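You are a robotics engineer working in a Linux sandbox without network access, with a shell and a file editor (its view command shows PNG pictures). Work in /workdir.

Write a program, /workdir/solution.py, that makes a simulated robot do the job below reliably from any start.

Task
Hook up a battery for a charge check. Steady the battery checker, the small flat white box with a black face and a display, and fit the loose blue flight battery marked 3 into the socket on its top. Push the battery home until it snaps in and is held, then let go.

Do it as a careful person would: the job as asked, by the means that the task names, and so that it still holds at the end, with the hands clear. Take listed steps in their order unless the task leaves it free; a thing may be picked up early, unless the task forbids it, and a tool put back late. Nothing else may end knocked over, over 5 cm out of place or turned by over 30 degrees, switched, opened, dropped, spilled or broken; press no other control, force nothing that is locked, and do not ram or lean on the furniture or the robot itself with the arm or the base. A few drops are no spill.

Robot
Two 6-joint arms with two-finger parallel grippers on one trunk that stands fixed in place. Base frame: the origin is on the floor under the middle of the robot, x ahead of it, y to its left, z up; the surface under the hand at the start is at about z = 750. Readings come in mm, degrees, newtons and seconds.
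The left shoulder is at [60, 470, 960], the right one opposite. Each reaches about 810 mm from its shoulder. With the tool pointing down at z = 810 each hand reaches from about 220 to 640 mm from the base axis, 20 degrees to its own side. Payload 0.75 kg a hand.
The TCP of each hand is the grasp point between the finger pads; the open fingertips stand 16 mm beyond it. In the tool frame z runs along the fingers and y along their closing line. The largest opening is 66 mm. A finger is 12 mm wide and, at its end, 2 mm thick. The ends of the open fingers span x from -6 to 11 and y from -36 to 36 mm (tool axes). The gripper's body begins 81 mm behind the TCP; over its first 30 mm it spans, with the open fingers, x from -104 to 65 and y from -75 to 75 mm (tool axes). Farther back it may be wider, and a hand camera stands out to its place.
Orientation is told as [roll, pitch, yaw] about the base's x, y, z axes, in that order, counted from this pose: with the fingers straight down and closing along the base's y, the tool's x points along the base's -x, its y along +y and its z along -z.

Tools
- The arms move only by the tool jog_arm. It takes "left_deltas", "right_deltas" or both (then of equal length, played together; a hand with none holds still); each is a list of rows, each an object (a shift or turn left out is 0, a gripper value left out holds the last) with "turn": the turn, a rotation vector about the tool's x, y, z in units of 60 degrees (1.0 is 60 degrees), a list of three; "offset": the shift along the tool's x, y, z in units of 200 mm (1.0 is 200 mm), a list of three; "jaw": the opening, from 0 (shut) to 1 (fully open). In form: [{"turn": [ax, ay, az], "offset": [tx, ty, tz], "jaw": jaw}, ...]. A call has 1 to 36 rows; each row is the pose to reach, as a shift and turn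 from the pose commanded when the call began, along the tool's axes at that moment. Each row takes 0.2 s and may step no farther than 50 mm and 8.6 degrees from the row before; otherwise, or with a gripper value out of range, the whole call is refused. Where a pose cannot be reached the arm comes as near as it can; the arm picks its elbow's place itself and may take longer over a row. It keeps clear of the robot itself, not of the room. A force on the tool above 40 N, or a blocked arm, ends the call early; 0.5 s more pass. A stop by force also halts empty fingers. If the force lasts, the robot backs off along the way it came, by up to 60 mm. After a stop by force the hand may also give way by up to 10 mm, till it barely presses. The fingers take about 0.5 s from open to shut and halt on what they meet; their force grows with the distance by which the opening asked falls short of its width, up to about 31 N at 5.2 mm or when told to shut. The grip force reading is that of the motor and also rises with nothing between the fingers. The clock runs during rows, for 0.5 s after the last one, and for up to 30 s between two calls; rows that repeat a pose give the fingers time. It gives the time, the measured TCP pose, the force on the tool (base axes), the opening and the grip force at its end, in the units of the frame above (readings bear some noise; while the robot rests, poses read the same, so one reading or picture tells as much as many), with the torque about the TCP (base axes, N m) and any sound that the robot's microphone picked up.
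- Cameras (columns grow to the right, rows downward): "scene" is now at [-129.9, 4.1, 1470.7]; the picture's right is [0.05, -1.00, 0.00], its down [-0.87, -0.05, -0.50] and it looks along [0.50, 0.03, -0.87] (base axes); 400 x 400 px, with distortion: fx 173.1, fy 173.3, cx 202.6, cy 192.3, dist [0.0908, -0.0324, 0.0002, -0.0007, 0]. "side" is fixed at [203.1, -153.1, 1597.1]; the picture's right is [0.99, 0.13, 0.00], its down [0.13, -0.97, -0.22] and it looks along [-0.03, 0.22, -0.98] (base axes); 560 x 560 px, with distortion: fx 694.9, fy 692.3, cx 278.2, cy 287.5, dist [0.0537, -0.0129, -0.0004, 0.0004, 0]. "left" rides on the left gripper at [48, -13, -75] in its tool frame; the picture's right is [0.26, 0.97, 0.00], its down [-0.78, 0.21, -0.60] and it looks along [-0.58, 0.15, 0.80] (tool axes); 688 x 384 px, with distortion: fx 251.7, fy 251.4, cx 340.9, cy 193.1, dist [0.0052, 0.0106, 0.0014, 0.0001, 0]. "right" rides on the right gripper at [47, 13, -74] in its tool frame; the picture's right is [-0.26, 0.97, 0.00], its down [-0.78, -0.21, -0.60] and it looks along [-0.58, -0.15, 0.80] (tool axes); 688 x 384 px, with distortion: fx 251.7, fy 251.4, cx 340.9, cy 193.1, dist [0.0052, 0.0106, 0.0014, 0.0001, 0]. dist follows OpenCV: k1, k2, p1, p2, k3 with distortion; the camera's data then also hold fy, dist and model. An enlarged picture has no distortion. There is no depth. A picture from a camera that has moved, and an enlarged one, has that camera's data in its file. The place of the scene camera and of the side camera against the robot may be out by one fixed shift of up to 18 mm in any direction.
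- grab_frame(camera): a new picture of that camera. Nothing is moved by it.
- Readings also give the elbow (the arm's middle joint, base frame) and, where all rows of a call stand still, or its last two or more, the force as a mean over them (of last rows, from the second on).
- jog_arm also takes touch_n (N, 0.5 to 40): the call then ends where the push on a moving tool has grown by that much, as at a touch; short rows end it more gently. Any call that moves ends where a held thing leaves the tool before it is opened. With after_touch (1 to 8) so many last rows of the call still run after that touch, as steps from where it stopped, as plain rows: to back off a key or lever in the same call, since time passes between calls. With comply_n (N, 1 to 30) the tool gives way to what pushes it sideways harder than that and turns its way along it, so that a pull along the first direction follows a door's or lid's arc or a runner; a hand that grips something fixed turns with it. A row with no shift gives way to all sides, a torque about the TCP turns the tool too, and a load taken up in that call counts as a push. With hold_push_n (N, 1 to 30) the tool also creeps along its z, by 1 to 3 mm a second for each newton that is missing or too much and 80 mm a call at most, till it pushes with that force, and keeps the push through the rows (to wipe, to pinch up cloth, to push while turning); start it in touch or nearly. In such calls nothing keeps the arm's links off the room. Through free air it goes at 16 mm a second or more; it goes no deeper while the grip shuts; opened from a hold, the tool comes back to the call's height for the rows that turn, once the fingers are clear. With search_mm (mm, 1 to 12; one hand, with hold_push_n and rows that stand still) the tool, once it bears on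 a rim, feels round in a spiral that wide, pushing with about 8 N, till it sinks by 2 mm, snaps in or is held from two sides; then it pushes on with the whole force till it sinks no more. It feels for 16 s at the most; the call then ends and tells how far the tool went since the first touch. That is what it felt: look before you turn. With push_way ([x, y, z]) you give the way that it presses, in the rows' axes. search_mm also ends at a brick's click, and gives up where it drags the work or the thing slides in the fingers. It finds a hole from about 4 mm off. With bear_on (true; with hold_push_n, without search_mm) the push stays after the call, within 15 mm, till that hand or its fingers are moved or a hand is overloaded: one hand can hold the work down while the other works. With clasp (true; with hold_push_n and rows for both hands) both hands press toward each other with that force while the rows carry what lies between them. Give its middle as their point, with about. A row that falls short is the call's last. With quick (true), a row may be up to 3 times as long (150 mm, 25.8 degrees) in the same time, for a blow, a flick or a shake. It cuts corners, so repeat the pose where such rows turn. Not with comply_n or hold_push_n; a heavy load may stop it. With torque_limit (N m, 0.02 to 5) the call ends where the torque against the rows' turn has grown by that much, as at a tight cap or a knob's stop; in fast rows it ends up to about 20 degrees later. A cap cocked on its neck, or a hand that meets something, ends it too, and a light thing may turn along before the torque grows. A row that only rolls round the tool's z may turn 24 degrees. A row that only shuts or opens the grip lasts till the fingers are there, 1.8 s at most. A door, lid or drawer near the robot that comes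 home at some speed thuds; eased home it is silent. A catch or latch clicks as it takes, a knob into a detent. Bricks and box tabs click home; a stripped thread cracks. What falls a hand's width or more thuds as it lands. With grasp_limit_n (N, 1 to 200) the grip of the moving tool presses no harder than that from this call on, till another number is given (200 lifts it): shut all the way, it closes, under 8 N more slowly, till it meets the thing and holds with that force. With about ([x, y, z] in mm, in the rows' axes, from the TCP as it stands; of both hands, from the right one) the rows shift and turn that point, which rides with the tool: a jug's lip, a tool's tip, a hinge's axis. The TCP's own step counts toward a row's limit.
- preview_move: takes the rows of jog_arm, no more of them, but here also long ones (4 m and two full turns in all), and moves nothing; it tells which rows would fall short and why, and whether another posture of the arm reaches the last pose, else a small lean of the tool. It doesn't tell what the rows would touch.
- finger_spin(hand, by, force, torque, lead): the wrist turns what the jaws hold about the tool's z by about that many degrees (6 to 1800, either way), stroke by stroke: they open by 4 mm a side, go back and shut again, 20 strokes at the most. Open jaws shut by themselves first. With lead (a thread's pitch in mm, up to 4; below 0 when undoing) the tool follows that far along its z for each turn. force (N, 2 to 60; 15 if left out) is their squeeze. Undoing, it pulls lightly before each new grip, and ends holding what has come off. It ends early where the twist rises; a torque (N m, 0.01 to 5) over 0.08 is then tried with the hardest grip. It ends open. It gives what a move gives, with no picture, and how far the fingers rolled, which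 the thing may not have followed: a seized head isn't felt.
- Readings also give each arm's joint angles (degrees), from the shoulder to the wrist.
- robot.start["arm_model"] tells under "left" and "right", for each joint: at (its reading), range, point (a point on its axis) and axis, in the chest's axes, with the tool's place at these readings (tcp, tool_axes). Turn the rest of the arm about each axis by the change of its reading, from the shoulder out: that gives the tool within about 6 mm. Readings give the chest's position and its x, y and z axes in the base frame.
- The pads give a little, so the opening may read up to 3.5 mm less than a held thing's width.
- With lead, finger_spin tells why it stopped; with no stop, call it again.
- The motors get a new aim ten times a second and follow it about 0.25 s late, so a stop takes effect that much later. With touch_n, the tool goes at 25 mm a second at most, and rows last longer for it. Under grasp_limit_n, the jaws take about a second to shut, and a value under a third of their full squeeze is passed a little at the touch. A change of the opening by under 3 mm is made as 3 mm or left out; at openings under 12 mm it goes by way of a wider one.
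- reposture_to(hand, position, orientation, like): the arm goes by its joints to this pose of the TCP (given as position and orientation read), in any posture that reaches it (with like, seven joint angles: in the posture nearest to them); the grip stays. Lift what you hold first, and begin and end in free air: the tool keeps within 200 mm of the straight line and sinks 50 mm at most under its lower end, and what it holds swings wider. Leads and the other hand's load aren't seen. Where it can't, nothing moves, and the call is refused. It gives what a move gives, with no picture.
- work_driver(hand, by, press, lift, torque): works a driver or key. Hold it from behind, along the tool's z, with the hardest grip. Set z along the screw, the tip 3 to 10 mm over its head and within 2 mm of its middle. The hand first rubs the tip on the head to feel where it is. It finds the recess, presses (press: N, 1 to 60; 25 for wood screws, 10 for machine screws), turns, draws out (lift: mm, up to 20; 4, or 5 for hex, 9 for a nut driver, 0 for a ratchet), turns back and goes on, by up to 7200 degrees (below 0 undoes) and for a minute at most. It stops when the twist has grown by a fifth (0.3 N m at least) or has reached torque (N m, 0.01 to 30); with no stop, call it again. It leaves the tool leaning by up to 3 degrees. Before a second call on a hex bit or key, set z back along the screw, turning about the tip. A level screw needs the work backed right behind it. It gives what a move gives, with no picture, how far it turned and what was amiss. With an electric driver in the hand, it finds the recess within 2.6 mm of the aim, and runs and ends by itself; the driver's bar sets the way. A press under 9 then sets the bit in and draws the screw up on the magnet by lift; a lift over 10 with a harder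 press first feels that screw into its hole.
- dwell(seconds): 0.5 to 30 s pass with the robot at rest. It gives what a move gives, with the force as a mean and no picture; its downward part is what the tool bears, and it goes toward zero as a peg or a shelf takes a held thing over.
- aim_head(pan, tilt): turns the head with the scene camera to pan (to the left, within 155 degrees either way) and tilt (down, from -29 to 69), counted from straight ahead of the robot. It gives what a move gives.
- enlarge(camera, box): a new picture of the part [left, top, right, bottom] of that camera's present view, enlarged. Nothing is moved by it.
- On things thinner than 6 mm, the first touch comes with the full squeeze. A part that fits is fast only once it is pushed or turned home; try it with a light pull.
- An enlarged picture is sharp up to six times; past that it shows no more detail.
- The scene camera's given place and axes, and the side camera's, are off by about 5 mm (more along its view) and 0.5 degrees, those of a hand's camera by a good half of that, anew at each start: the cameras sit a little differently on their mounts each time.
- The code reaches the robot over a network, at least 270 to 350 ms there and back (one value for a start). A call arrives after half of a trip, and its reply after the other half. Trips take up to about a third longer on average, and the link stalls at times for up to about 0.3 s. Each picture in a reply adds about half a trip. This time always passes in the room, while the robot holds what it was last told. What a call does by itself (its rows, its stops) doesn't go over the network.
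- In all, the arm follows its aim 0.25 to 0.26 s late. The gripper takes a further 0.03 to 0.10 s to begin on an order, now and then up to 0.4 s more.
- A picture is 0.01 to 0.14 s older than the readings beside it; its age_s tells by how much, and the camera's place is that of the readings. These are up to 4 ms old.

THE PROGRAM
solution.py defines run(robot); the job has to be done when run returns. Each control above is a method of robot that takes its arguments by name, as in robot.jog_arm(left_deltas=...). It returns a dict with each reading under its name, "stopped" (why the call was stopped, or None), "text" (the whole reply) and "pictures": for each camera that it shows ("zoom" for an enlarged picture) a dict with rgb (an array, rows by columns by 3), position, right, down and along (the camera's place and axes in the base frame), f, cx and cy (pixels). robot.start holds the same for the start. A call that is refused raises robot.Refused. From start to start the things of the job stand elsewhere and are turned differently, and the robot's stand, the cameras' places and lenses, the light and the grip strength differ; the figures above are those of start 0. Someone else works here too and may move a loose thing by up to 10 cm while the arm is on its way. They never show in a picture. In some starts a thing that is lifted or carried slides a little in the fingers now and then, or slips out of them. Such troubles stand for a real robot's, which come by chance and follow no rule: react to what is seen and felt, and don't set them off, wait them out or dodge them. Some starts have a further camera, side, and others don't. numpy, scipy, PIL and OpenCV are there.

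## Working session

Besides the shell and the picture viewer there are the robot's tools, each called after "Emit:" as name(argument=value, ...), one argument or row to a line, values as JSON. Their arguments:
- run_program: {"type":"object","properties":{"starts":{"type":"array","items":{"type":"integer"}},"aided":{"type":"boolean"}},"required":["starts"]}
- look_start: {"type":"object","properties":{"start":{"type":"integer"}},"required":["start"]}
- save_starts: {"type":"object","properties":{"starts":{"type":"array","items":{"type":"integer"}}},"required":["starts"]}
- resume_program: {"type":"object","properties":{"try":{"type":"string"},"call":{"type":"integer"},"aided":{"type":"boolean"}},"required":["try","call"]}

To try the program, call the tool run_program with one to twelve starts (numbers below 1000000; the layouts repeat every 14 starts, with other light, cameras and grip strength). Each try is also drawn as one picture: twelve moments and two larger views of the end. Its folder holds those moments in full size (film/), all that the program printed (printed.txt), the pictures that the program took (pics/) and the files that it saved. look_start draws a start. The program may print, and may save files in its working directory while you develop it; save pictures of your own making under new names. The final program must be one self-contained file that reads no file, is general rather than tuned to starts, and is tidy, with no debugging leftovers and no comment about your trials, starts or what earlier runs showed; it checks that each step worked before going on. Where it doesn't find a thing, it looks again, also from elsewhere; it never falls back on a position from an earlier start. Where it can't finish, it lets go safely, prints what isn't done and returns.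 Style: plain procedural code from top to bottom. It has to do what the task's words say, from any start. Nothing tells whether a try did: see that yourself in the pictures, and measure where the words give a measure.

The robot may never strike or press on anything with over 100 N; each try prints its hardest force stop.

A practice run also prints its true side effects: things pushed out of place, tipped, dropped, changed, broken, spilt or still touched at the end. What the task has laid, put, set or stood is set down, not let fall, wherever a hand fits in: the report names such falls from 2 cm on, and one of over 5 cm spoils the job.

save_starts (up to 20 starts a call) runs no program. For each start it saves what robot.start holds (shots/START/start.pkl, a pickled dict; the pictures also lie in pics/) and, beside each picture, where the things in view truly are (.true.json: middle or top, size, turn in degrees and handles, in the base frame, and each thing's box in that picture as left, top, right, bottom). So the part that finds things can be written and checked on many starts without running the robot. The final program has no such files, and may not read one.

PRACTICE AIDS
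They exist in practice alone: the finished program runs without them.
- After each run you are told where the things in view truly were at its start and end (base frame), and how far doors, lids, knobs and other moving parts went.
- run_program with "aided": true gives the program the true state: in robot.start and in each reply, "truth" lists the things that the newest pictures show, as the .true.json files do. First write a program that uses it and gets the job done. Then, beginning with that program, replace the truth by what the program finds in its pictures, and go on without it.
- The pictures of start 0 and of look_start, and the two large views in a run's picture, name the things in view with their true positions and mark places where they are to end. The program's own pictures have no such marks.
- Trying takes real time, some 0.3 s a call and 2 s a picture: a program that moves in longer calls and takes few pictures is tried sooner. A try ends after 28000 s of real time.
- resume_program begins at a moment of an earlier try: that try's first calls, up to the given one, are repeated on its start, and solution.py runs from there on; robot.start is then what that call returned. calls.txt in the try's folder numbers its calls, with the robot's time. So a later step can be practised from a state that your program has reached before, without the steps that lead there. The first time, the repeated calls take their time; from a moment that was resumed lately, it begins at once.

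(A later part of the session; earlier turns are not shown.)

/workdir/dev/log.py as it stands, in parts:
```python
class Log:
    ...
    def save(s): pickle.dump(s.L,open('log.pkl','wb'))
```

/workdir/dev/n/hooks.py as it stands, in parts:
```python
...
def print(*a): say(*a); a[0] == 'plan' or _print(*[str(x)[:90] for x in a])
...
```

```bash
cd /workdir; cat dev/n/4_steps.py
```

```text
# The steps of the job

def shifted(rig, hand, pose):
    """A pose that the head has seen, in a hand's own reckoning."""
    return frame(None, rig[hand]["offset"]) @ pose


def off_seat(checker, battery):
    return gap(checker @ in_socket(SEAT_Y), battery)


def find_battery(rig, checker):
    """Where the battery lies, on the bench or on the checker's face, and the model for the side that is up."""
    if rig["laid"]:
        rig["laid"] = False
        return checker @ in_socket(SEAT_Y), BATTERY
    battery, model, eye = find(rig, BATTERY, OVERTURNED, ON_EDGE)
    on_face = along_sight(eye, battery, TABLE_Z + FACE_Z)
    return on_face if np.all(np.abs((inverse(checker) @ on_face)[:2, 3]) < CHECKER["box"][1][:2]) else battery, model


def approach(rig, hand, model, place, pose, jaw):
    """Goes to 60 mm over a pose on a thing, and sees that the thing is still at its place."""
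    expect, span = shifted(rig, hand, place), 45 if misses(rig, model, place) else 25
    travel(rig, hand, raised(expect @ pose, 60), jaw)
    rig["missed"].append((model, place))
    seen = hand_look(rig, hand, model, expect, span)
    rig["missed"].pop()
    return seen


def straddle(rig, hand, grip, model, battery, height):
    """Steers the open fingers to this height above their place on either side of the battery."""
    for attempt in range(4):
        settle(rig, hand, raised(levelled(battery, 10) @ grip_pose(grip), height), 1 + height / 12, 2)
        battery = levelled(hand_look(rig, hand, model, battery, 5), 10)
        miss = (inverse(battery) @ where(rig, hand) - grip_pose(grip))[:3, 3] - height * UP
        if np.all(np.abs(miss) < np.array([3.0, 4.0, 0.9 + 0.3 * attempt]) + height / 8):
            return battery
    raise Setback("the fingers do not get to their place beside the battery")


def grasp(rig, hand, grip, model, battery):
    """Feels for the surface on either side of the battery and shuts the fingers on it just above that."""
    rig["failed"].append((hand, grip))
    seen = approach(rig, hand, model, battery, grip_pose(grip), gape(grip))
    rig["fumbled"] = True
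    for height in (30, 16):
        seen = straddle(rig, hand, grip, model, seen, height)
    if model is BATTERY and not label_fits(close_up(rig, hand, around(model, seen, 5), 12), seen):
        rig["missed"].append((model, battery))
        raise Setback("the battery lies another way than it seemed")
    contact = raised(grip_pose(grip), -TIP_CLEARANCE)
    touch_down(rig, hand, seen @ contact, 3)
    seen = look_at_touch(rig, hand, model, seen, contact, not on_bench(battery))
    relax(rig, hand)
    seen = straddle(rig, hand, grip, model, seen, 0)
    relax(rig, hand)
    rig[hand]["offset"] = seen[:3, 3] - battery[:3, 3]
    rig["grasp"], rig["held"], rig["uses"] = (hand, grip), inverse(where(rig, hand)) @ seen, 0
    set_jaw(rig, hand, 0)
    if abs(opening(rig, hand) - (19 if grip in SIDE_GRIPS else 46)) > 4.5:
        rig["missed"].append((model, battery))
        raise Setback("the fingers have not shut on the battery")
    rig["missed"], rig["failed"], rig["fumbled"] = [], [], False


def pick_up(rig, hand, grip, model, battery):
    park(rig, other(hand))
    grasp(rig, hand, grip, model, battery)
    raise_to_carry(rig)


def battery_in_hand(rig):
    hand = rig["grasp"][0]
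    return where(rig, hand) @ rig["held"]


def raise_to_carry(rig):
    hand = rig["grasp"][0]
    lift(rig, hand, TABLE_Z + CARRY_HEIGHT + rig[hand]["offset"][2] - battery_in_hand(rig)[2, 3])
    relax(rig, hand)


def note_grip(rig, battery):
    """Takes note of how the battery sits in the fingers, which must still allow it to be fitted."""
    hand, grip = rig["grasp"]
    rig["held"] = inverse(where(rig, hand)) @ battery
    slide = inverse(grip_pose(grip) @ rig["held"])
    if not -12 < slide[1, 3] < 7 or slide[2, 3] < -4 or gap(slide, np.eye(4))[1] > 12:
        raise Setback("the battery has slid in the fingers")


def sits_well(rig):
    try:
        note_grip(rig, hand_look(rig, rig["grasp"][0], BATTERY, battery_in_hand(rig), 8))
    except Setback:
        return False
    return True


def let_go(rig):
    hand, grip = rig["grasp"]
    relax(rig, hand, 6)
    rig["grasp"] = None
    set_jaw(rig, hand, gape(grip))
    lift(rig, hand, 35)


def set_down(rig, *grasps):
    """Lays the battery on the bench with the first of these grasps, at a place where the others are possible too."""
    hand, grip = grasps[0]
    goal = shifted(rig, hand, resting_place(rig, rig["checker"], grasps)) @ grip_pose(grip)
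    travel(rig, hand, raised(goal, CARRY_HEIGHT))
    settle(rig, hand, raised(goal, 25), 2, 2)
    touch_down(rig, hand, raised(goal, 8), 3)
    let_go(rig)
    park(rig, hand)


def turn_over(rig, model, battery, grasps):
    """Takes the battery by its ends and rolls it a quarter turn toward label up, or first moves it to where that can be done."""
    lean = 38 if model is OVERTURNED else 0
    hand, grip = min(grasps, key=lambda way: abs(way[1][1] - lean))
    pick_up(rig, hand, grip, model, battery)
    turn, release = grip[0], grip
    if grip[1] == lean:
        battery, release, lean = battery_in_hand(rig), (turn, -47), 0
        if model is ON_EDGE:
            pic, near_side = close_up(rig, hand, around(model, battery, 5), 12), 4.5 if turn else -4.5
            battery = locate(pic, model, battery, 10, fingers(where(rig, hand), opening(rig, hand)))[0]
            if min(blueness(pic, battery, near_side, z) for z in (6, 13)) < 0.15:
                release = (turn, 40)
    set_down(rig, (hand, release), (hand, (turn, lean)))


def press_on(rig, hand, model, place, pose):
    """Brings a hand's shut fingertips down on a thing in this pose; gives the thing as the hand last saw it."""
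    seen = approach(rig, hand, model, place, pose, 0)
    for height in (30, 16):
        settle(rig, hand, raised(seen @ pose, height), 1.5, 2)
        seen = hand_look(rig, hand, model, seen, 5)
    touch_down(rig, hand, seen @ pose, 4)
    return seen


def hemmed_in(checker, battery):
    return on_bench(battery) and open_bench(checker, corners(battery, *BATTERY["box"])).min() < 25


def slide_clear(rig, checker, model, battery):
    """Slides the battery under the fingertips away from what keeps the fingers from getting round it."""
    rig["failed"], rig["fumbled"] = [], False
    hand, pose, shift = sliding_plan(rig, checker, model, battery)
    park(rig, other(hand))
    press_on(rig, hand, model, battery, pose)
    move(rig, hand, [shift @ rig[hand]["aim"]], pace=4.0)


def steady(rig, hand, checker, pose):
    """Presses a hand's shut fingertips on the checker's face and leaves them there; gives their pose on it."""
    rig["tried"].append((hand, pose))
    seen = look_at_touch(rig, hand, CHECKER, press_on(rig, hand, CHECKER, checker, pose), pose)
    rig[hand]["offset"] = seen[:3, 3] - checker[:3, 3]
    steadying = inverse(seen) @ where(rig, hand)
    x, y, _ = carried(steadying, TIP)
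    if not (-46 < x < 12 and abs(y) < 34):
        raise Setback("the fingertips have missed the checker's face")
    return steadying


def bring_over(rig, checker, steadying):
    """Carries the battery to where the socket is in view and the other hand is clear; gives the checker as seen there."""
    hand = rig["grasp"][0]
    rig["uses"] += 1
    seen = shifted(rig, hand, checker)
    over = seen @ in_socket(-10, CARRY_HEIGHT - FACE_Z) @ inverse(rig["held"])
    goals = [over] + [frame(None, turned(z=heading(over) + way) @ (-25, 0, 0)) @ over for way in (0, -45, 45, -90, 90)]
    travel(rig, hand, goals[np.minimum(room_along(rig, hand, goals), 45).argmax()])
    seen, battery, _ = socket_look(rig, hand, seen, battery_in_hand(rig), steadying, 25, 3.0)
    note_grip(rig, battery)
    rig[hand]["offset"] = seen[:3, 3] - checker[:3, 3]
    return seen


def lay(rig, checker, steadying, stages):
    """Steers the battery through stages (y, z, slack) down between the socket's rails, its connector at the end wall."""
    hand = rig["grasp"][0]
    for y, z, slack in stages:
        for attempt in range(5):
            if attempt and rests(rig, hand):
                relax(rig, hand)
                lift(rig, hand, 6)
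            settle(rig, hand, checker @ in_socket(y, z) @ inverse(rig["held"]), slack / 2, 2)
            checker, battery, lit = socket_look(rig, hand, checker, battery_in_hand(rig), steadying)
            if lit or rig["heard"] == "snap":
                return checker
            note_grip(rig, battery)
            miss = inverse(checker @ in_socket(y, z)) @ battery
            straight = abs(heading(miss)) < 3 and gap(miss, np.eye(4))[1] < 5
            if straight and np.hypot(*miss[:2, 3]) < slack + 0.25 * attempt and miss[2, 3] < 4:
                break
        else:
            raise Setback("the battery does not line up with the socket")
    return checker


def shows_charge(rig, camera, checker):
    return display_lit(close_up(rig, camera, around(CHECKER, checker, 0), 3), checker)


def push_home(rig, checker, steadying):
    """Presses the battery down, harder and harder until it snaps in, and lets go; true where a hand sees it held."""
    hand, hold = rig["grasp"][0], other(rig["grasp"][0])
    checker, battery, lit = socket_look(rig, hand, checker, battery_in_hand(rig), steadying)
    start = where(rig, hand)
    for _ in range(9):
        if lit or rig["heard"] == "snap" or off_seat(checker, battery)[0] > 7 or push(rig, hand) > 24:
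            break
        bear_down(rig, hand, start)
        checker, battery, lit = socket_look(rig, hand, checker, battery_in_hand(rig), steadying)
    let_go(rig)
    checker, battery, lit = socket_look(rig, hand, checker, battery, steadying, 8, 3.0)
    rig["laid"] = np.all(np.less(off_seat(checker, battery), (6, 15)))
    lit = lit or shows_charge(rig, hold, hand_look(rig, hold, CHECKER, where(rig, hold) @ inverse(steadying), 5))
    return lit and off_seat(checker, battery)[0] < 3.5


def draw_back(rig):
    """Takes the hands off the work, the fitting hand first, and out to their sides."""
    if rig["grasp"] and opening(rig, rig["grasp"][0]) < 5:
        rig["grasp"] = None
    for hand in (rig["fit"], other(rig["fit"])):
        for _ in range(2):
            try:
                relax(rig, hand)
                if holds(rig, hand):
                    raise_to_carry(rig)
                else:
                    lift(rig, hand, max(TABLE_Z + 75 + rig[hand]["offset"][2] - carried(where(rig, hand), TIP)[2], 0))
                park(rig, hand)
                break
            except (Setback, rig["robot"].Refused) as setback:
                print("While drawing back:", setback)


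def carry_on(rig):
    """Takes the job on from its present state; true once the battery is seen to be home."""
    checker = rig["checker"] = find(rig, CHECKER)[0]
    if rig["tried"] and not rig["grasp"] and shows_charge(rig, "scene", checker):
        return True
    plans = fitting_plans(rig, checker)
    if not plans:
        raise Setback("the hands cannot both work at the checker")
    if rig["grasp"] and (rig["uses"] >= 2 or not sits_well(rig)):
        set_down(rig, rig["grasp"])
    battery, model = (None, BATTERY) if rig["grasp"] else find_battery(rig, checker)
    grips = SIDE_GRIPS + END_GRIPS if model is BATTERY else END_GRIPS
    grasps = [rig["grasp"]] if rig["grasp"] else grasps_at(rig, battery, grips, checker)
    if not grasps or (rig["fumbled"] and not rig["grasp"] and hemmed_in(checker, battery)):
        slide_clear(rig, checker, model, battery)
        return False
    if model is not BATTERY:
        turn_over(rig, model, battery, grasps)
        return False
    plan = max(plans, key=lambda plan: plan["merit"] + 15 * ((plan["fit"], plan["grip"]) in grasps))
    fit, grip = plan["fit"], plan["grip"]

    if (fit, grip) not in grasps:
        if rig["grasp"]:
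            set_down(rig, rig["grasp"], (fit, grip))
        else:
            pick_up(rig, *min(grasps, key=lambda way: abs(way[1][1]) + 20 * (way[0] != fit)), BATTERY, battery)
        return False

    rig["fit"] = fit
    lies_in_socket = battery is not None and np.all(np.less(off_seat(checker, battery), (5, 15)))
    if battery is not None and not lies_in_socket:
        pick_up(rig, fit, grip, BATTERY, battery)
    park(rig, fit)
    if rig["grasp"] and not sits_well(rig):
        return False
    steadying = steady(rig, other(fit), checker, plan["steady"])
    stages = [(-6, 15, 3.5), (-3.5, 7, 1.8), (SEAT_Y - 0.3, 2, 1.4)]
    if lies_in_socket:
        grasp(rig, fit, grip, BATTERY, battery)
        seen = socket_look(rig, fit, shifted(rig, fit, checker), battery_in_hand(rig), steadying, 10, 3.0)[0]
        stages = stages[-1:]
    else:
        seen = bring_over(rig, checker, steadying)
    return push_home(rig, lay(rig, seen, steadying, stages), steadying)


def run(robot):
    rig = set_up(robot)
    trouble = "it does not snap in"
    for _ in range(22):
        done, rig["heard"] = False, None
        try:
            done = carry_on(rig)
        except (Setback, robot.Refused) as setback:
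            trouble = str(setback)
            print("Setback:", trouble)
        draw_back(rig)
        if done and rig["heard"] != "pop":
            print("The battery is home and held, and the display shows its charge.")
            return
    with suppress(Setback, robot.Refused):
        if rig["grasp"]:
            set_down(rig, rig["grasp"])
    print(f"Not done: the battery is not fitted ({trouble}).")
```

```bash
cd /workdir; cat dev/n/hooks.py; cat dev/n/drop2.py; cat dev/lg.py; cat dev/raw.py; cat dev/tr.sh
```

```text
# ---- development hooks ----
import pickle, time, os
from PIL import Image
np.set_printoptions(precision=1, suppress=True, linewidth=220)
NOTES = []; LAST = {}
TRACE = open('trace.txt', 'w'); _print = print
def say(*a): _print(*a, file=TRACE, flush=True)
def print(*a): say(*a); a[0] == 'plan' or _print(*[str(x)[:90] for x in a])
def pp(T): return f"{T[:3,3]} {Rotation.from_matrix(T[:3,:3]).as_euler('xyz',degrees=True)}"
def extra(r):
    return [l for l in r['text'].split('\n') if not any(l.startswith(k) for k in ('time','left_','right_','chest','head')) and 'allow a turn' not in l]
class Log:
    def __init__(s, robot):
        s.r = robot; s.start = robot.start; s.L = [('start', {}, s.strip(robot.start))]; s.Refused = robot.Refused
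    def strip(s, r):
        d = {k: v for k, v in r.items() if k != 'pictures'}
        d['pictures'] = {c: {a: b for a, b in p.items() if a != 'rgb'} for c, p in r.get('pictures', {}).items()}
        return d
    def __getattr__(s, n):
        f = getattr(s.r, n)
        def g(**kw):
            r = f(**kw); s.L.append((n, kw, s.strip(r)))
            if n not in ('enlarge', 'grab_frame') and extra(r) != LAST.get('extra', []): LAST['extra'] = extra(r); extra(r) and say('   !', len(s.L)-1, extra(r))
            return r
        return g
def keep(rig, more):
    pickle.dump((len(rig['robot'].L) - 1, {h: {k: v for k, v in rig[h].items() if k != 'lens'} for h in HANDS}, more), open(f"state{len(rig['robot'].L)-1}.pkl", 'wb'))
def note(rig, text):
    pic, fits = LAST['pic'], LAST['fits']
    im = np.ascontiguousarray(pic['rgb'].copy())
    for kind, (pose, score, *_) in fits.items():
        pts = outline(CHECKER if kind == 'C' else BATTERY, carried(inverse(pose), pic['position']))[0][::2]
        for u, v in project(pic, carried(pose, pts)):
            if abs(u) < 5000 and abs(v) < 5000: cv2.circle(im, (int(u*16), int(v*16)), 16, (255, 0, 0) if kind == 'C' else (0, 255, 0), -1, cv2.LINE_AA, 4)
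    text = f"{len(NOTES)} c{len(rig['robot'].L)-1} t{rig['reply']['time']:.0f} {text} " + ' '.join(f'{k}{v[1]:.2f}' for k, v in fits.items())
    cv2.putText(im, text, (4, im.shape[0]-8), 0, .6, (255, 255, 0), 1, cv2.LINE_AA)
    Image.fromarray(im).save(f'note{len(NOTES):03d}.jpg', quality=88)
    NOTES.append((dict(pic, rgb=cv2.imencode('.png', pic['rgb'])[1]), dict(fits), text, {k: v for k, v in rig['reply'].items() if k != 'pictures'}))
    return text
def wrap(name):
    def deco(g):
        f = globals()[name]; globals()[name] = lambda *a, **k: g(f, *a, **k)
    return deco
@wrap('close_up')
def _(f, rig, *a):
    if LAST.get('fits'): report(rig)
    LAST['pic'] = f(rig, *a); LAST['fits'] = {}; LAST['cam'] = a[0]; LAST['rig'] = rig; LAST['tool'] = where(rig, a[0]) if a[0] in HANDS else None; return LAST['pic']
def report(rig):
    fits, tool = LAST['fits'], LAST['tool']
    if not fits: return
    line = note(rig, LAST['cam'])
    if len(fits) == 2:
        S = inverse(fits['C'][0] @ in_socket())
        line += f" C {fits['C'][0][:3,3]} {heading(fits['C'][0]):.1f} rel {pp(S @ fits['B'][0])} tip {carried(S @ tool, TIP)}"
    else:
        pose = list(fits.values())[0][0]; line += ' ' + pp(pose)
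        if tool is not None: line += f" tip {carried(inverse(pose) @ tool, TIP)}"
    if len(fits) == 2: line += f" F {np.array(rig['reply'][LAST['cam'] + '_force']) @ fits['C'][0][:3,:3]}" + ' LIT' * bool(LAST.pop('lit', 0))
    say(line); LAST['fits'] = {}
@wrap('locate')
def _(f, pic, model, expect, span, cover=(), tilt=3.0):
    r = f(pic, model, expect, span, cover, tilt); LAST['fits']['C' if model is CHECKER else 'B'] = (*r, expect, span, cover); return r
@wrap('far_look')
def _(f, rig, camera, model, *a):
    r = f(rig, camera, model, *a); LAST['fits']['C' if model is CHECKER else 'B'] = (*r, *a); report(rig); return r
@wrap('display_lit')
def _(f, pic, checker):
    LAST['lit'] = f(pic, checker); return LAST['lit']
for _n in ('slide_clear', 'turn_over', 'grasp', 'raise_to_carry', 'set_down', 'steady', 'bring_over', 'lay', 'push_home', 'draw_back', 'carry_on'):
    def _g(f, rig, *a, _n=_n, **k):
        say(f'-- {_n} c{len(rig["robot"].L)-1}', *[x for x in a if isinstance(x, (str, tuple))])
        keep(rig, dict(args=a, grasp=rig['grasp'], held=rig.get('held'), fit=rig['fit'], tried=list(rig['tried']), missed=[], checker=rig.get('checker')))
        return f(rig, *a, **k)
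    wrap(_n)(_g)
@wrap('touch_down')
def _(f, rig, hand, contact, steps):
    n = len(rig['robot'].L)
    try: return f(rig, hand, contact, steps)
    finally: say('touch', hand, np.array([r[hand + '_position'][2] - contact[2, 3] for _, _, r in rig['robot'].L[n:]]), 'Fz', np.array([r[hand + '_force'][2] for _, _, r in rig['robot'].L[n:]]).round().astype(int))
@wrap('look_at_touch')
def _(f, rig, hand, *a):
    r = f(rig, hand, *a); say('depth', hand, round(rig[hand]['depth'], 1)); return r
@wrap('let_go')
def _(f, rig):
    n, hand = len(rig['robot'].L), rig['grasp'][0]; p = where(rig, hand)[:3, 3]
    try: return f(rig)
    finally: say('letgo', *[r[hand + '_position'] - p for _, _, r in rig['robot'].L[n:]])
for _n in ('hand_look', 'socket_look'):
    @wrap(_n)
    def _(f, rig, *a, **k):
        try: return f(rig, *a, **k)
        finally: report(rig)
@wrap('run')
def _(f, robot):
    robot = Log(robot); t = time.process_time()
    try: f(robot)
    finally:
        pickle.dump(robot.L, open('log.pkl', 'wb')); pickle.dump(NOTES, open('notes.pkl', 'wb')); print('cpu', round(time.process_time() - t))
@wrap('travel')
def _(f, rig, hand, goal, jaw=None):
    n = len(rig['robot'].L)
    try: return f(rig, hand, goal, jaw)
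    finally:
        rows = sum(len(kw[hand + '_deltas']) for _, kw, _ in rig['robot'].L[n:])
        if rows > 30: say('long travel', hand, rows)
DROPS = []
@wrap('pick_up')
def _(f, rig, hand, *a):
    f(rig, hand, *a)
    if not DROPS:
        DROPS.append(1)
        rng = np.random.default_rng(int(abs(rig['robot'].start['left_position'][0] * 1000 + rig['robot'].start['right_position'][1] * 37)) + SEED)
        for _ in range(500):
            if MODE == 'clutter': at = (rng.uniform(*XS), rng.uniform(-130, 190), TABLE_Z + 45)
            else:
                a = rng.uniform(0, 6.28); at = carried(rig['checker'], (np.clip(90 * np.cos(a), -64, 64), np.clip(90 * np.sin(a), -52, 52), 45))
            goal = shifted(rig, hand, frame(turned(z=rng.uniform(0, 360)) @ turned(y=rng.uniform(-50, 50)), at)) @ inverse(rig['held'])
            if room_along(rig, hand, [goal]).min() > 15 and in_reach(rig[hand], goal)[0]: break
        say('DROP at', np.round(at))
        travel(rig, hand, goal); set_jaw(rig, hand, 60); rig['grasp'] = None
        raise Setback('dropped for the test')
import pickle,sys,numpy as np
L=pickle.load(open(f'/workdir/runs/{sys.argv[1]}/log.pkl','rb')); h=sys.argv[4]
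for i in range(int(sys.argv[2]),int(sys.argv[3])+1):
    n,kw,r=L[i]
    if h+'_force' in r: print(i,n,[k for k in kw if k!=h+'_deltas'],r['time'],r[h+'_position'],r[h+'_orientation'],'F',r[h+'_force'],'M',r[h+'_moment'],'w',r[h+'_width'],np.round(r[h+'_joint angles'],1).tolist(),r.get('heard',''))
import pickle,cv2,numpy as np,sys
from PIL import Image
N=pickle.load(open(f'/workdir/runs/{sys.argv[1]}/notes.pkl','rb'))
idx=[int(a) for a in sys.argv[2:]]; W=Image.new('RGB',(2*560,(len(idx)+1)//2*313))
for k,i in enumerate(idx):
    m=cv2.imdecode(N[i][0]['rgb'],1); m=cv2.resize(m,(int(m.shape[1]*313/m.shape[0]),313),interpolation=cv2.INTER_AREA)
    cv2.putText(m,N[i][2],(3,308),0,.45,(255,255,0),1); W.paste(Image.fromarray(m),(k%2*560,k//2*313))
W.save('/tmp/m.jpg',quality=90)
#!/bin/bash
# usage: tr.sh run from to
sed -n "${2:-1},${3:-999}p" /workdir/runs/$1/trace.txt | grep -v " scene " | sed -E 's/ +/ /g; s/\[ /[/g; s/ t[0-9]+ / /; s/left/L/; s/right/R/' | cut -c1-190
```

```bash
cd /workdir; cut -c1-170 runs/037_start123/trace.txt | head -150; ls runs/037_start123/film
```

```text
-- carry_on c0
0 c1 t0 scene C0.92 [373.9 -28.8 755.9] [ -0.5   0.2 158.1]
1 c2 t0 scene C0.90 [372.5 -28.7 757. ] [ -0.5   0.1 158.1]
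2 c3 t0 scene B0.68 [302.4  56.  750.2] [  0.    0.  -90.5]
3 c4 t0 scene B0.74 [302.1  56.2 750.3] [  0.1   0.  -91. ]
-- grasp c5 left (-90, 0)
long travel left 35
4 c8 t21 left B0.80 [297.6  56.1 743.2] [ -6.7   5.8 -91. ] tip [-6.  -2.6 76.2]
5 c10 t25 left B0.89 [299.3  55.3 747.6] [ -4.2   4.4 -90.4] tip [-3.1 -6.1 25.7]
6 c13 t30 left B0.84 [299.3  55.4 747.2] [ -2.7   3.1 -90.3] tip [-2.5 -4.  32. ]
7 c16 t36 left B0.88 [299.5  54.7 747. ] [ -0.9   2.3 -90.1] tip [-1.7 -3.6 18.3]
touch left [7.8 4.5 3.7 3.7 3.7] Fz [ 5  6 10 13 17]
8 c23 t44 left B0.94 [300.2  54.1 747. ] [ -0.3   1.9 -90. ] tip [-2.2 -3.3  3.7]
depth left -4.6
9 c27 t51 left B0.95 [302.7  54.9 750.7] [ -0.2   1.6 -89.9] tip [ 0.7 -2.1  0.8]
-- raise_to_carry c29
DROP at [415. -47. 795.]
long travel left 37
Setback: dropped for the test
-- draw_back c35
-- carry_on c41
10 c42 t88 scene C0.92 [373.4 -28.8 749.6] [ -0.5   0.2 158.1]
11 c43 t88 scene C0.91 [372.4 -28.7 750.1] [ -0.5   0.1 158.1]
12 c44 t88 scene B0.13 [342.1   0.4 750. ] [  0.   -0.  157.5]
13 c45 t88 scene B0.16 [456.8 108.8 749.9] [  0.   -0.  150.4]
14 c46 t88 scene B0.20 [ 465.6 -151.5  750. ] [  0.  -0. 180.]
15 c47 t88 scene B0.12 [342.1   0.3 750. ] [  0.   -0.  157.5]
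16 c48 t88 scene B0.71 [446.1 -65.6 750.1] [  -0.     0.  -123.3]
17 c49 t88 scene B0.75 [446.5 -65.2 750.1] [   0.     0.  -122.5]
18 c50 t88 scene B0.43 [440.4 -60.7 750. ] [   0.    -0.  -125.1]
19 c51 t88 scene B0.42 [441.1 -61.3 750. ] [   0.    -0.  -125.2]
-- slide_clear c51
20 c53 t116 right B0.91 [441.  -75.5 759. ] [  29.6   -0.9 -131.5] tip [-10.7  31.1  55.9]
21 c55 t120 right B0.61 [447.3 -73.1 763.7] [   0.3   -0.2 -135.1] tip [ 7.1 -7.  33.3]
22 c58 t126 right B0.92 [438.1 -74.4 754.5] [  30.4    0.6 -130. ] tip [-7.  20.7 23.8]
touch right [15.1 12.8 11.9 11.8 11.6 11.5] Fz [ 4  6  6  9 12 15]
-- draw_back c65
-- carry_on c71
23 c72 t154 scene C0.92 [364.3 -25.7 750.4] [ -0.5   0.1 151.3]
24 c73 t154 scene C0.93 [364.9 -25.6 749. ] [ -0.7  -0.1 151.4]
25 c74 t154 scene B0.21 [321.2 -20.8 750. ] [ -0.   0. 148.]
26 c75 t154 scene B0.16 [463.  170.5 750. ] [ -0.    0.  148.2]
27 c76 t154 scene B0.06 [ 466.4 -179.5  750. ] [  0.   -0.  179.6]
28 c77 t154 scene B0.21 [321.1 -20.8 750. ] [ -0.    0.  147.8]
29 c78 t154 scene B0.49 [435.8 -76.4 749.9] [  -0.     0.  -139.1]
30 c79 t154 scene B0.54 [436.6 -77.7 750. ] [   0.     0.  -140.2]
31 c80 t154 scene B0.86 [431.9 -73.3 750.2] [-0.   0.  40.3]
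32 c81 t154 scene B0.97 [431.6 -73.2 750.1] [  -0.   -0. -140.]
-- slide_clear c81
33 c84 t184 right B0.93 [432.3 -79.6 748.6] [   0.     1.3 -140.1] tip [-6.3 -4.9 84.7]
34 c86 t187 right B0.92 [430.1 -78.1 749.1] [   1.     1.2 -139.5] tip [-1.6  2.4 49. ]
35 c88 t190 right B0.88 [429.3 -77.2 749.7] [   1.4    1.3 -139.3] tip [-0.9  2.3 35.1]
touch right [ 7.8  5.7  1.8 -1.1 -2.  -2.1 -2.1 -2.1] Fz [ 5  5  6  5  7 10 12 13]
-- draw_back c97
-- carry_on c103
36 c104 t220 scene C0.92 [364.5 -25.7 751.2] [ -0.5   0.1 151.3]
37 c105 t220 scene C0.93 [364.9 -25.6 750. ] [ -0.7  -0.2 151.4]
38 c106 t220 scene B0.58 [427.8 -82.7 750.1] [  -0.     0.  -144.3]
39 c107 t220 scene B0.57 [427.4 -82.5 750.1] [  -0.     0.  -144.2]
40 c108 t220 scene B0.17 [463.1 170.5 750. ] [ -0.   -0.  148.2]
41 c109 t220 scene B0.20 [ 466.5 -152.   750.1] [   0.    -0.  -179.9]
42 c110 t220 scene B0.56 [427.8 -82.7 750.1] [  -0.     0.  -144.3]
43 c111 t220 scene B0.57 [427.4 -82.5 750. ] [  -0.     0.  -144.3]
-- grasp c111 right (-90, -24)
44 c114 t245 right B0.97 [422.9 -94.7 745.2] [   0.8   -1.1 -142.1] tip [-11.   -7.8  73.1]
45 c116 t249 right B0.84 [421.3 -92.8 744.6] [   0.4   -0.9 -141.5] tip [ 0.1  0.3 35.2]
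46 c118 t252 right B0.81 [420.3 -91.3 744.5] [   0.6   -0.3 -141.1] tip [ 0.5 -2.4 18.9]
touch right [8.6 4.6 2.2 2.1 2.  1.9] Fz [ 5  6  4  8 12 12]
47 c126 t262 right B0.82 [419.9 -90.7 744.5] [   1.1   -0.4 -141.1] tip [ 0.3 -3.1  4.4]
depth right -3.9
48 c130 t268 right B0.92 [420.4 -92.1 746.5] [   4.5   -1.3 -141.7] tip [ 1.6 -2.9  2.8]
49 c133 t273 right B0.86 [421.4 -91.8 747.5] [   4.7   -0.7 -141.9] tip [ 0.9 -2.3  3.9]
Setback: the fingers have not shut on the battery
-- draw_back c135
-- carry_on c142
50 c143 t295 scene C0.93 [364.6 -25.7 751. ] [ -0.5   0.1 151.3]
51 c144 t295 scene C0.94 [364.9 -25.6 749.9] [ -0.8  -0.1 151.4]
52 c145 t295 scene B0.47 [414.1 -94.  750.1] [   0.     0.  -147.8]
53 c146 t295 scene B0.45 [414.  -93.6 750. ] [   0.     0.  -147.5]
54 c147 t295 scene B0.18 [457.7 109.  749.9] [  0.   -0.  150.4]
55 c148 t295 scene B0.30 [ 423.6 -109.3  750. ] [   0.     0.  -147.5]
56 c149 t295 scene B0.44 [413.9 -93.7 750. ] [   0.     0.  -147.7]
57 c150 t295 scene B0.46 [414.1 -93.9 750.1] [   0.     0.  -147.7]
58 c151 t295 scene B0.44 [414.  -93.6 750. ] [   0.     0.  -147.6]
59 c152 t295 scene B0.00 [415.2 -93.6 750. ] [  -0.     0.  -148.2]
60 c153 t295 scene B0.00 [406.7 -92.2 750. ] [   0.     0.  -147.8]
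-- slide_clear c153
61 c156 t326 right B0.77 [ 415.9 -102.6  753. ] [   2.4    0.5 -146. ] tip [ 5.1 -1.4 68.4]
62 c158 t330 right B0.87 [413.  -99.2 753.4] [   0.5    0.  -145.8] tip [ 0.   5.2 38.3]
63 c161 t335 right B0.83 [412.6 -99.2 753.4] [   1.2    0.3 -145.6] tip [-0.1  0.6 22.8]
touch right [ 8.1  6.3  4.1  0.5 -1.5 -3.9 -6.1 -6.3 -6.3 -6.4] Fz [ 5  5  6  4  5  5  6  9 12 15]
-- draw_back c172
-- carry_on c178
64 c179 t369 scene C0.93 [364.4 -25.7 751.4] [ -0.5   0.1 151.3]
65 c180 t369 scene C0.93 [364.9 -25.6 750.1] [ -0.8  -0.1 151.4]
66 c181 t369 scene B0.21 [321.1 -20.8 750. ] [ -0.    0.  147.8]
67 c182 t369 scene B0.20 [457.7 109.  749.9] [  0.   -0.  150.6]
68 c183 t369 scene B0.33 [ 398.  -130.3  750.1] [-0. -0. 32.]
69 c184 t369 scene B0.30 [ 397.8 -130.3  750.1] [-0.  -0.  32.4]
70 c185 t369 scene B0.21 [321.2 -20.8 750. ] [ -0.   0. 148.]
71 c186 t369 scene B0.00 [ 405.5 -125.5  750.2] [   0.    0. -149.]
72 c187 t369 scene B0.00 [ 397.1 -124.2  750. ] [   0.     0.  -147.6]
73 c188 t369 scene B0.19 [329.6  -6.9 750. ] [ -0.    0.  149.6]
74 c189 t369 scene B0.00 [195. -15. 750.] [ 0.  0. -6.]
75 c190 t369 scene B0.00 [195. -15. 750.] [ 0.  0. -6.]
76 c191 t369 scene B0.20 [321.2 -20.8 750. ] [ -0.    0.  148.1]
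77 c192 t369 scene B0.00 [ 404.5 -126.   750.1] [   0.     0.  -147.8]
78 c193 t369 scene B0.00 [ 399.8 -128.5  750.2] [   0.     0.  -147.9]
79 c194 t369 scene B0.18 [457.7 109.1 749.9] [  0.   -0.  150.3]
80 c195 t369 scene B0.00 [195. 110. 750.] [ 0.  0. -6.]
81 c196 t369 scene B0.00 [195. 110. 750.] [ 0.  0. -6.]
82 c197 t369 scene B0.32 [ 398.  -130.1  750.1] [-0. -0. 32.]
83 c198 t369 scene B0.30 [ 397.9 -130.2  750.1] [-0.  -0.  32.3]
84 c199 t369 scene B0.00 [ 404.3 -125.9  750.1] [   0.     0.  -147.7]
85 c200 t369 scene B0.00 [ 399.6 -128.4  750.1] [   0.    -0.  -147.6]
long travel left 39
86 c203 t434 left B0.00 [320.8 -19.5 749.9] [ -0.   -0.  151.6] tip [ 34.6 -92.7 158.2]
87 c204 t434 left B0.00 [195.  183.3 750. ] [   0.    0. -138.] tip [-33.4 171.3 158.1]
88 c205 t434 left B0.00 [197.5 190.  750. ] [   0.    0. -168.] tip [-110.7  137.6  158.1]
long travel left 43
89 c208 t466 left B0.40 [ 387.  -100.9  762.7] [   0.     0.6 -147.3] tip [ -27.7 -152.8  144.3]
90 c209 t466 left B0.97 [ 403.7 -124.1  748.7] [  -1.2    0.8 -147.4] tip [ -26.3 -184.7  154.3]
-- grasp c210 left (90, -34)
91 c212 t485 left B1.00 [ 401.9 -127.9  748.4] [  -1.1   -1.  -147.6] tip [-4.9 -7.4 70.8]
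92 c214 t488 left B0.96 [ 403.  -129.3  747.7] [  -1.     0.4 -147.7] tip [-0.4 -4.8 33.9]
93 c216 t491 left B0.95 [ 403.2 -129.7  747.8] [  -1.     0.4 -147.6] tip [-0.7 -2.5 19.5]
touch left [ 8.9  8.   4.1 -0.9 -1.2 -1.1 -1.1] Fz [ 5  4  5  7  8  8 11]
94 c225 t503 left B0.78 [ 403.2 -129.6  747.7] [  -1.2   -0.2 -147.6] tip [ 0.8 -1.1  2.5]
depth left -2.2
95 c229 t509 left B0.88 [ 404.8 -131.5  746.7] [  -1.2    0.2 -147.7] tip [-0.4 -0.4  7.5]
96 c232 t514 left B0.82 [ 404.5 -131.5  746.6] [  -1.1   -0.2 -147.6] tip [-1.1 -4.   3.2]
97 c235 t520 left B0.88 [ 404.7 -131.4  746.9] [  -1.1   -0.  -147.6] tip [ 0.3 -2.   7.6]
98 c238 t524 left B0.82 [ 404.6 -131.2  746.9] [  -1.2   -0.1 -147.6] tip [-0.6 -3.5  4.7]
-- raise_to_carry c240
99 c247 t545 left B0.81 [321.6 272.5 790.8] [  -4.2   -0.8 -124.3] tip [-1.  -4.6 10. ]
-- steady c247 right
100 c249 t551 right C0.94 [347.6 -35.2 744.9] [  1.7   2.2 154.5] tip [-44.3  22.7  88.6]
101 c252 t557 right C0.95 [346.3 -32.9 745.7] [  1.6   2.  154.8] tip [-38.1  24.   52.1]
102 c255 t562 right C0.95 [345.8 -32.4 746. ] [  1.6   1.9 154.8] tip [-35.8  22.4  40.1]
touch right [ 8.5  6.4  4.1  1.5 -0.7 -3.2 -4.1 -4.3 -4.4 -4.6] Fz [ 5  6  6  6  6  5  9 11 11 16]
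103 c266 t577 right C0.99 [345.6 -28.8 746.2] [  1.5   1.6 155.5] tip [-35.4  22.2  19.4]
depth right 0.4
-- bring_over c266
long travel left 32
104 c269 t586 left C0.84 B0.89 C [360.8 -27.7 748. ] 151.4 rel [-9.3 -9.8 25.1] [-2.7  2.8 -0.1] tip [ -9.4 -14.   36.8] F [19.5 -6.1  3.5]
-- lay c269
105 c271 t590 left C0.87 B0.88 C [361.1 -27.9 748.5] 151.5 rel [ 1.1 -5.2 14.7] [-0.4  0.2 -0.3] tip [ 0.4 -9.9 26.3] F [-2.6  1.8  4.3]
106 c274 t595 left C0.81 B0.88 C [361.5 -28.1 748.4] 151.6 rel [ 1.5 -2.9  5.2] [-0.4  0.  -0.4] tip [ 1.  -7.7 16.4] F [ 0.4 -0.9 -7.7]
107 c277 t601 left C0.70 B0.89 C [363.2 -28.  748.7] 150.6 rel [-0.1 -0.6  1.5] [ 0.1 -0.1  1.8] tip [-0.3 -5.5 12.9] F [ 7.1 -1.9  4.1]
108 c280 t607 left C0.79 B0.94 C [363.  -27.  748.6] 150.4 rel [ 0.5 -2.1  2.9] [ 0.2 -0.   0.1] tip [-0.2 -5.8 14. ] F [15.3 -2.5  4.5]
00_0s.png
01_30s.png
02_67s.png
03_93s.png
04_120s.png
05_150s.png
06_210s.png
07_266s.png
08_330s.png
09_410s.png
10_573s.png
11_649s.png
```

```bash
cd /workdir; python3 dev/lg.py 037_start123 200 212 left; python3 dev/lg.py 037_start123 238 270 left | cut -c1-200 | awk '!s[$5$6$7]++'; python3 - <<'E'
from PIL import Image
W=Image.new('RGB',(1500,500))
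for k,n in enumerate(['09_410s','10_573s','11_649s']):
    im=Image.open(f'/workdir/runs/037_start123/film/{n}.png').convert('RGB'); print(im.size)
    im.thumbnail((500,500)); W.paste(im,(k*500,0))
W.save('/tmp/m.jpg',quality=92)
E
```

```text
201 jog_arm [] 429.8 [345.1, 155.4, 930.4] [0.9, -0.6, -138.3] F [-10.4, 11.8, -2.6] M [-0.3, -0.2, 0.03] w 65.9 [47.5, 15.9, 0.0, 94.0, 0.6, 69.2, -91.0] 
202 jog_arm [] 433.8 [330.5, 81.7, 924.1] [0.0, 0.4, 140.2] F [-10.4, 17.1, -3.6] M [-0.29, -0.21, 0.03] w 65.9 [55.2, 25.5, 0.0, 80.3, -0.2, 73.8, -164.6] 
206 jog_arm [] 461.7 [332.5, 58.8, 923.7] [0.3, -0.2, -94.6] F [-10.8, 18.5, -3.0] M [-0.24, -0.24, -0.04] w 65.9 [56.5, 29.6, 0.0, 73.4, -0.1, 76.7, -38.1] 
207 jog_arm [] 466.4 [331.3, 41.8, 923.2] [-0.2, -0.2, -0.1] F [-9.0, 14.5, -1.0] M [0.12, -0.07, -0.07] w 65.9 [57.7, 32.5, 0.0, 68.6, -0.1, 78.6, 57.5] 
210 jog_arm [] 479.3 [330.8, 276.8, 925.9] [0.0, 0.8, 0.0] F [12.7, -9.9, 0.1] M [0.24, 0.24, 0.01] w 65.9 [35.2, 1.3, 0.0, 115.0, 0.5, 64.4, 34.9] 
211 jog_arm [] 485.0 [401.3, -115.6, 835.3] [0.2, -33.8, -57.3] F [-13.9, 25.5, 1.8] M [-0.27, -0.04, 0.03] w 40.2 [60.3, 54.5, 0.0, 51.8, -2.9, 39.9, 4.7] 
239 jog_arm [] 526.2 [400.9, -124.2, 769.3] [0.6, -32.4, -58.0] F [-12.8, 24.2, 5.1] M [-0.31, -0.02, 0.01] w 40.2 [60.7, 63.9, 0.0, 45.6, -3.3, 38.2, 4.8] 
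240 jog_arm [] 528.1 [401.2, -124.1, 769.6] [0.6, -32.3, -58.0] F [-13.4, 22.8, 3.8] M [-0.32, -0.04, 0.04] w 18.7 [60.7, 64.0, 0.0, 45.4, -3.3, 38.5, 4.8] 
241 jog_arm [] 530.6 [399.6, -120.8, 769.9] [0.7, -31.3, -58.0] F [10.9, -19.6, -8.6] M [-0.21, -0.22, 0.0] w 18.7 [60.7, 63.5, 0.0, 45.9, -3.3, 39.4, 4.8] 
242 jog_arm [] 532.9 [399.9, -121.6, 776.5] [0.6, -31.3, -57.9] F [-1.3, 0.0, -8.7] M [-0.23, -0.19, -0.04] w 18.7 [60.7, 63.1, 0.0, 45.5, -3.2, 40.2, 4.8] 
243 jog_arm [] 535.6 [401.7, -124.0, 816.2] [0.7, -32.4, -57.9] F [6.0, -10.3, -7.5] M [-0.28, -0.03, 0.01] w 18.7 [60.7, 59.4, 0.0, 45.4, -3.2, 42.9, 4.7] 
244 jog_arm [] 537.7 [402.2, -122.6, 816.2] [1.1, -32.1, -58.2] F [-6.9, 13.3, 0.7] M [0.05, 0.13, 0.02] w 18.7 [60.7, 59.3, 0.0, 45.4, -3.6, 43.4, 4.7] 
245 jog_arm [] 543.4 [385.4, 219.9, 812.6] [5.5, -40.8, -37.8] F [8.3, -9.0, -11.4] M [-0.12, -0.28, 0.13] w 18.7 [41.3, 16.8, 0.0, 135.9, -148.9, 15.2, 152.4] 
246 jog_arm [] 545.2 [315.4, 278.0, 817.3] [0.3, -32.3, -34.5] F [7.2, -11.0, -10.4] M [-0.13, -0.26, 0.08] w 18.7 [38.5, 4.0, 0.0, 149.7, -157.4, 6.4, 160.9] 
248 jog_arm ['right_deltas'] 551.1 [314.5, 279.1, 817.8] [0.3, -32.2, -34.5] F [4.6, -8.5, -8.9] M [-0.07, -0.16, 0.08] w 18.7 [38.3, 3.7, 0.0, 150.0, -157.7, 6.2, 161.0] 
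250 jog_arm ['right_deltas'] 554.9 [314.2, 279.5, 817.9] [0.3, -32.2, -34.4] F [3.4, -8.0, -8.2] M [-0.05, -0.15, 0.06] w 18.7 [38.3, 3.6, 0.0, 150.0, -157.7, 6.1, 161.0] 
251 jog_arm ['right_deltas'] 557.2 [314.1, 279.5, 818.0] [0.2, -32.2, -34.4] F [1.8, -6.5, -4.9] M [-0.05, 0.02, 0.06] w 18.7 [38.3, 3.5, 0.0, 150.1, -157.9, 6.1, 161.3] 
253 jog_arm ['right_deltas'] 560.5 [314.1, 279.6, 818.2] [0.2, -32.2, -34.4] F [3.0, -4.9, -6.0] M [0.0, 0.04, 0.07] w 18.7 [38.3, 3.5, 0.0, 150.1, -157.9, 6.1, 161.3] 
254 jog_arm ['right_deltas'] 562.5 [314.1, 279.6, 818.3] [0.2, -32.2, -34.4] F [2.5, -5.1, -4.6] M [-0.01, 0.04, 0.04] w 18.7 [38.3, 3.4, 0.0, 150.1, -157.9, 6.1, 161.3] 
256 jog_arm ['right_deltas'] 565.2 [314.1, 279.9, 818.4] [0.2, -32.3, -34.4] F [2.5, -4.8, -5.3] M [-0.01, 0.03, 0.02] w 18.7 [38.3, 3.4, 0.0, 150.1, -157.9, 6.1, 161.3] 
257 jog_arm ['right_deltas'] 566.6 [314.1, 279.9, 818.5] [0.2, -32.3, -34.4] F [1.7, -4.2, -4.4] M [0.0, -0.02, 0.03] w 18.7 [38.3, 3.4, 0.0, 150.1, -157.9, 6.1, 161.3] 
258 jog_arm ['right_deltas'] 567.9 [314.1, 279.9, 818.6] [0.2, -32.3, -34.4] F [1.6, -4.0, -5.8] M [-0.03, 0.03, 0.01] w 18.7 [38.3, 3.4, 0.0, 150.1, -157.9, 6.1, 161.3] 
260 jog_arm ['right_deltas'] 570.5 [314.2, 279.9, 818.7] [0.2, -32.3, -34.4] F [2.4, -4.6, -4.7] M [-0.03, 0.01, 0.02] w 18.7 [38.3, 3.3, 0.0, 150.2, -157.9, 6.1, 161.3] 
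261 jog_arm ['right_deltas'] 571.8 [314.2, 279.8, 818.8] [0.2, -32.3, -34.4] F [1.5, -3.3, -4.7] M [-0.02, 0.02, 0.04] w 18.7 [38.3, 3.3, 0.0, 150.2, -157.9, 6.1, 161.3] 
262 jog_arm ['right_deltas'] 573.1 [314.2, 279.8, 818.9] [0.2, -32.3, -34.4] F [1.7, -4.0, -4.5] M [0.01, 0.04, 0.03] w 18.7 [38.3, 3.3, 0.0, 150.2, -158.0, 6.1, 161.3] 
264 jog_arm ['right_deltas'] 575.7 [314.1, 279.9, 819.0] [0.2, -32.4, -34.4] F [1.2, -3.7, -4.1] M [0.01, 0.02, 0.03] w 18.7 [38.3, 3.3, 0.0, 150.2, -158.0, 6.1, 161.3] 
265 jog_arm ['right_deltas'] 577.1 [314.2, 279.9, 819.1] [0.2, -32.4, -34.4] F [1.6, -3.3, -3.0] M [-0.04, 0.0, 0.04] w 18.7 [38.3, 3.3, 0.0, 150.2, -158.0, 6.1, 161.3] 
267 jog_arm [] 583.4 [384.8, 89.1, 821.7] [-0.4, -13.4, -96.1] F [-12.2, 12.9, 1.8] M [-0.04, -0.25, 0.01] w 18.7 [45.3, 34.0, 0.0, 88.1, 13.8, 50.5, -58.9] 
268 jog_arm [] 585.9 [354.6, -2.5, 821.2] [1.5, -36.3, -119.2] F [-14.1, 14.6, 4.0] M [0.03, -0.31, 0.17] w 18.7 [46.5, 43.2, 0.0, 78.0, 43.5, 53.9, -97.2] 
270 jog_arm [] 590.0 [345.1, -1.2, 811.2] [-1.8, -38.7, -117.4] F [1.5, -2.9, 4.2] M [0.05, -0.29, 0.11] w 18.7 [46.2, 44.5, 0.0, 78.9, 47.2, 55.0, -99.5] 
(640, 400)
(640, 400)
(640, 400)
```

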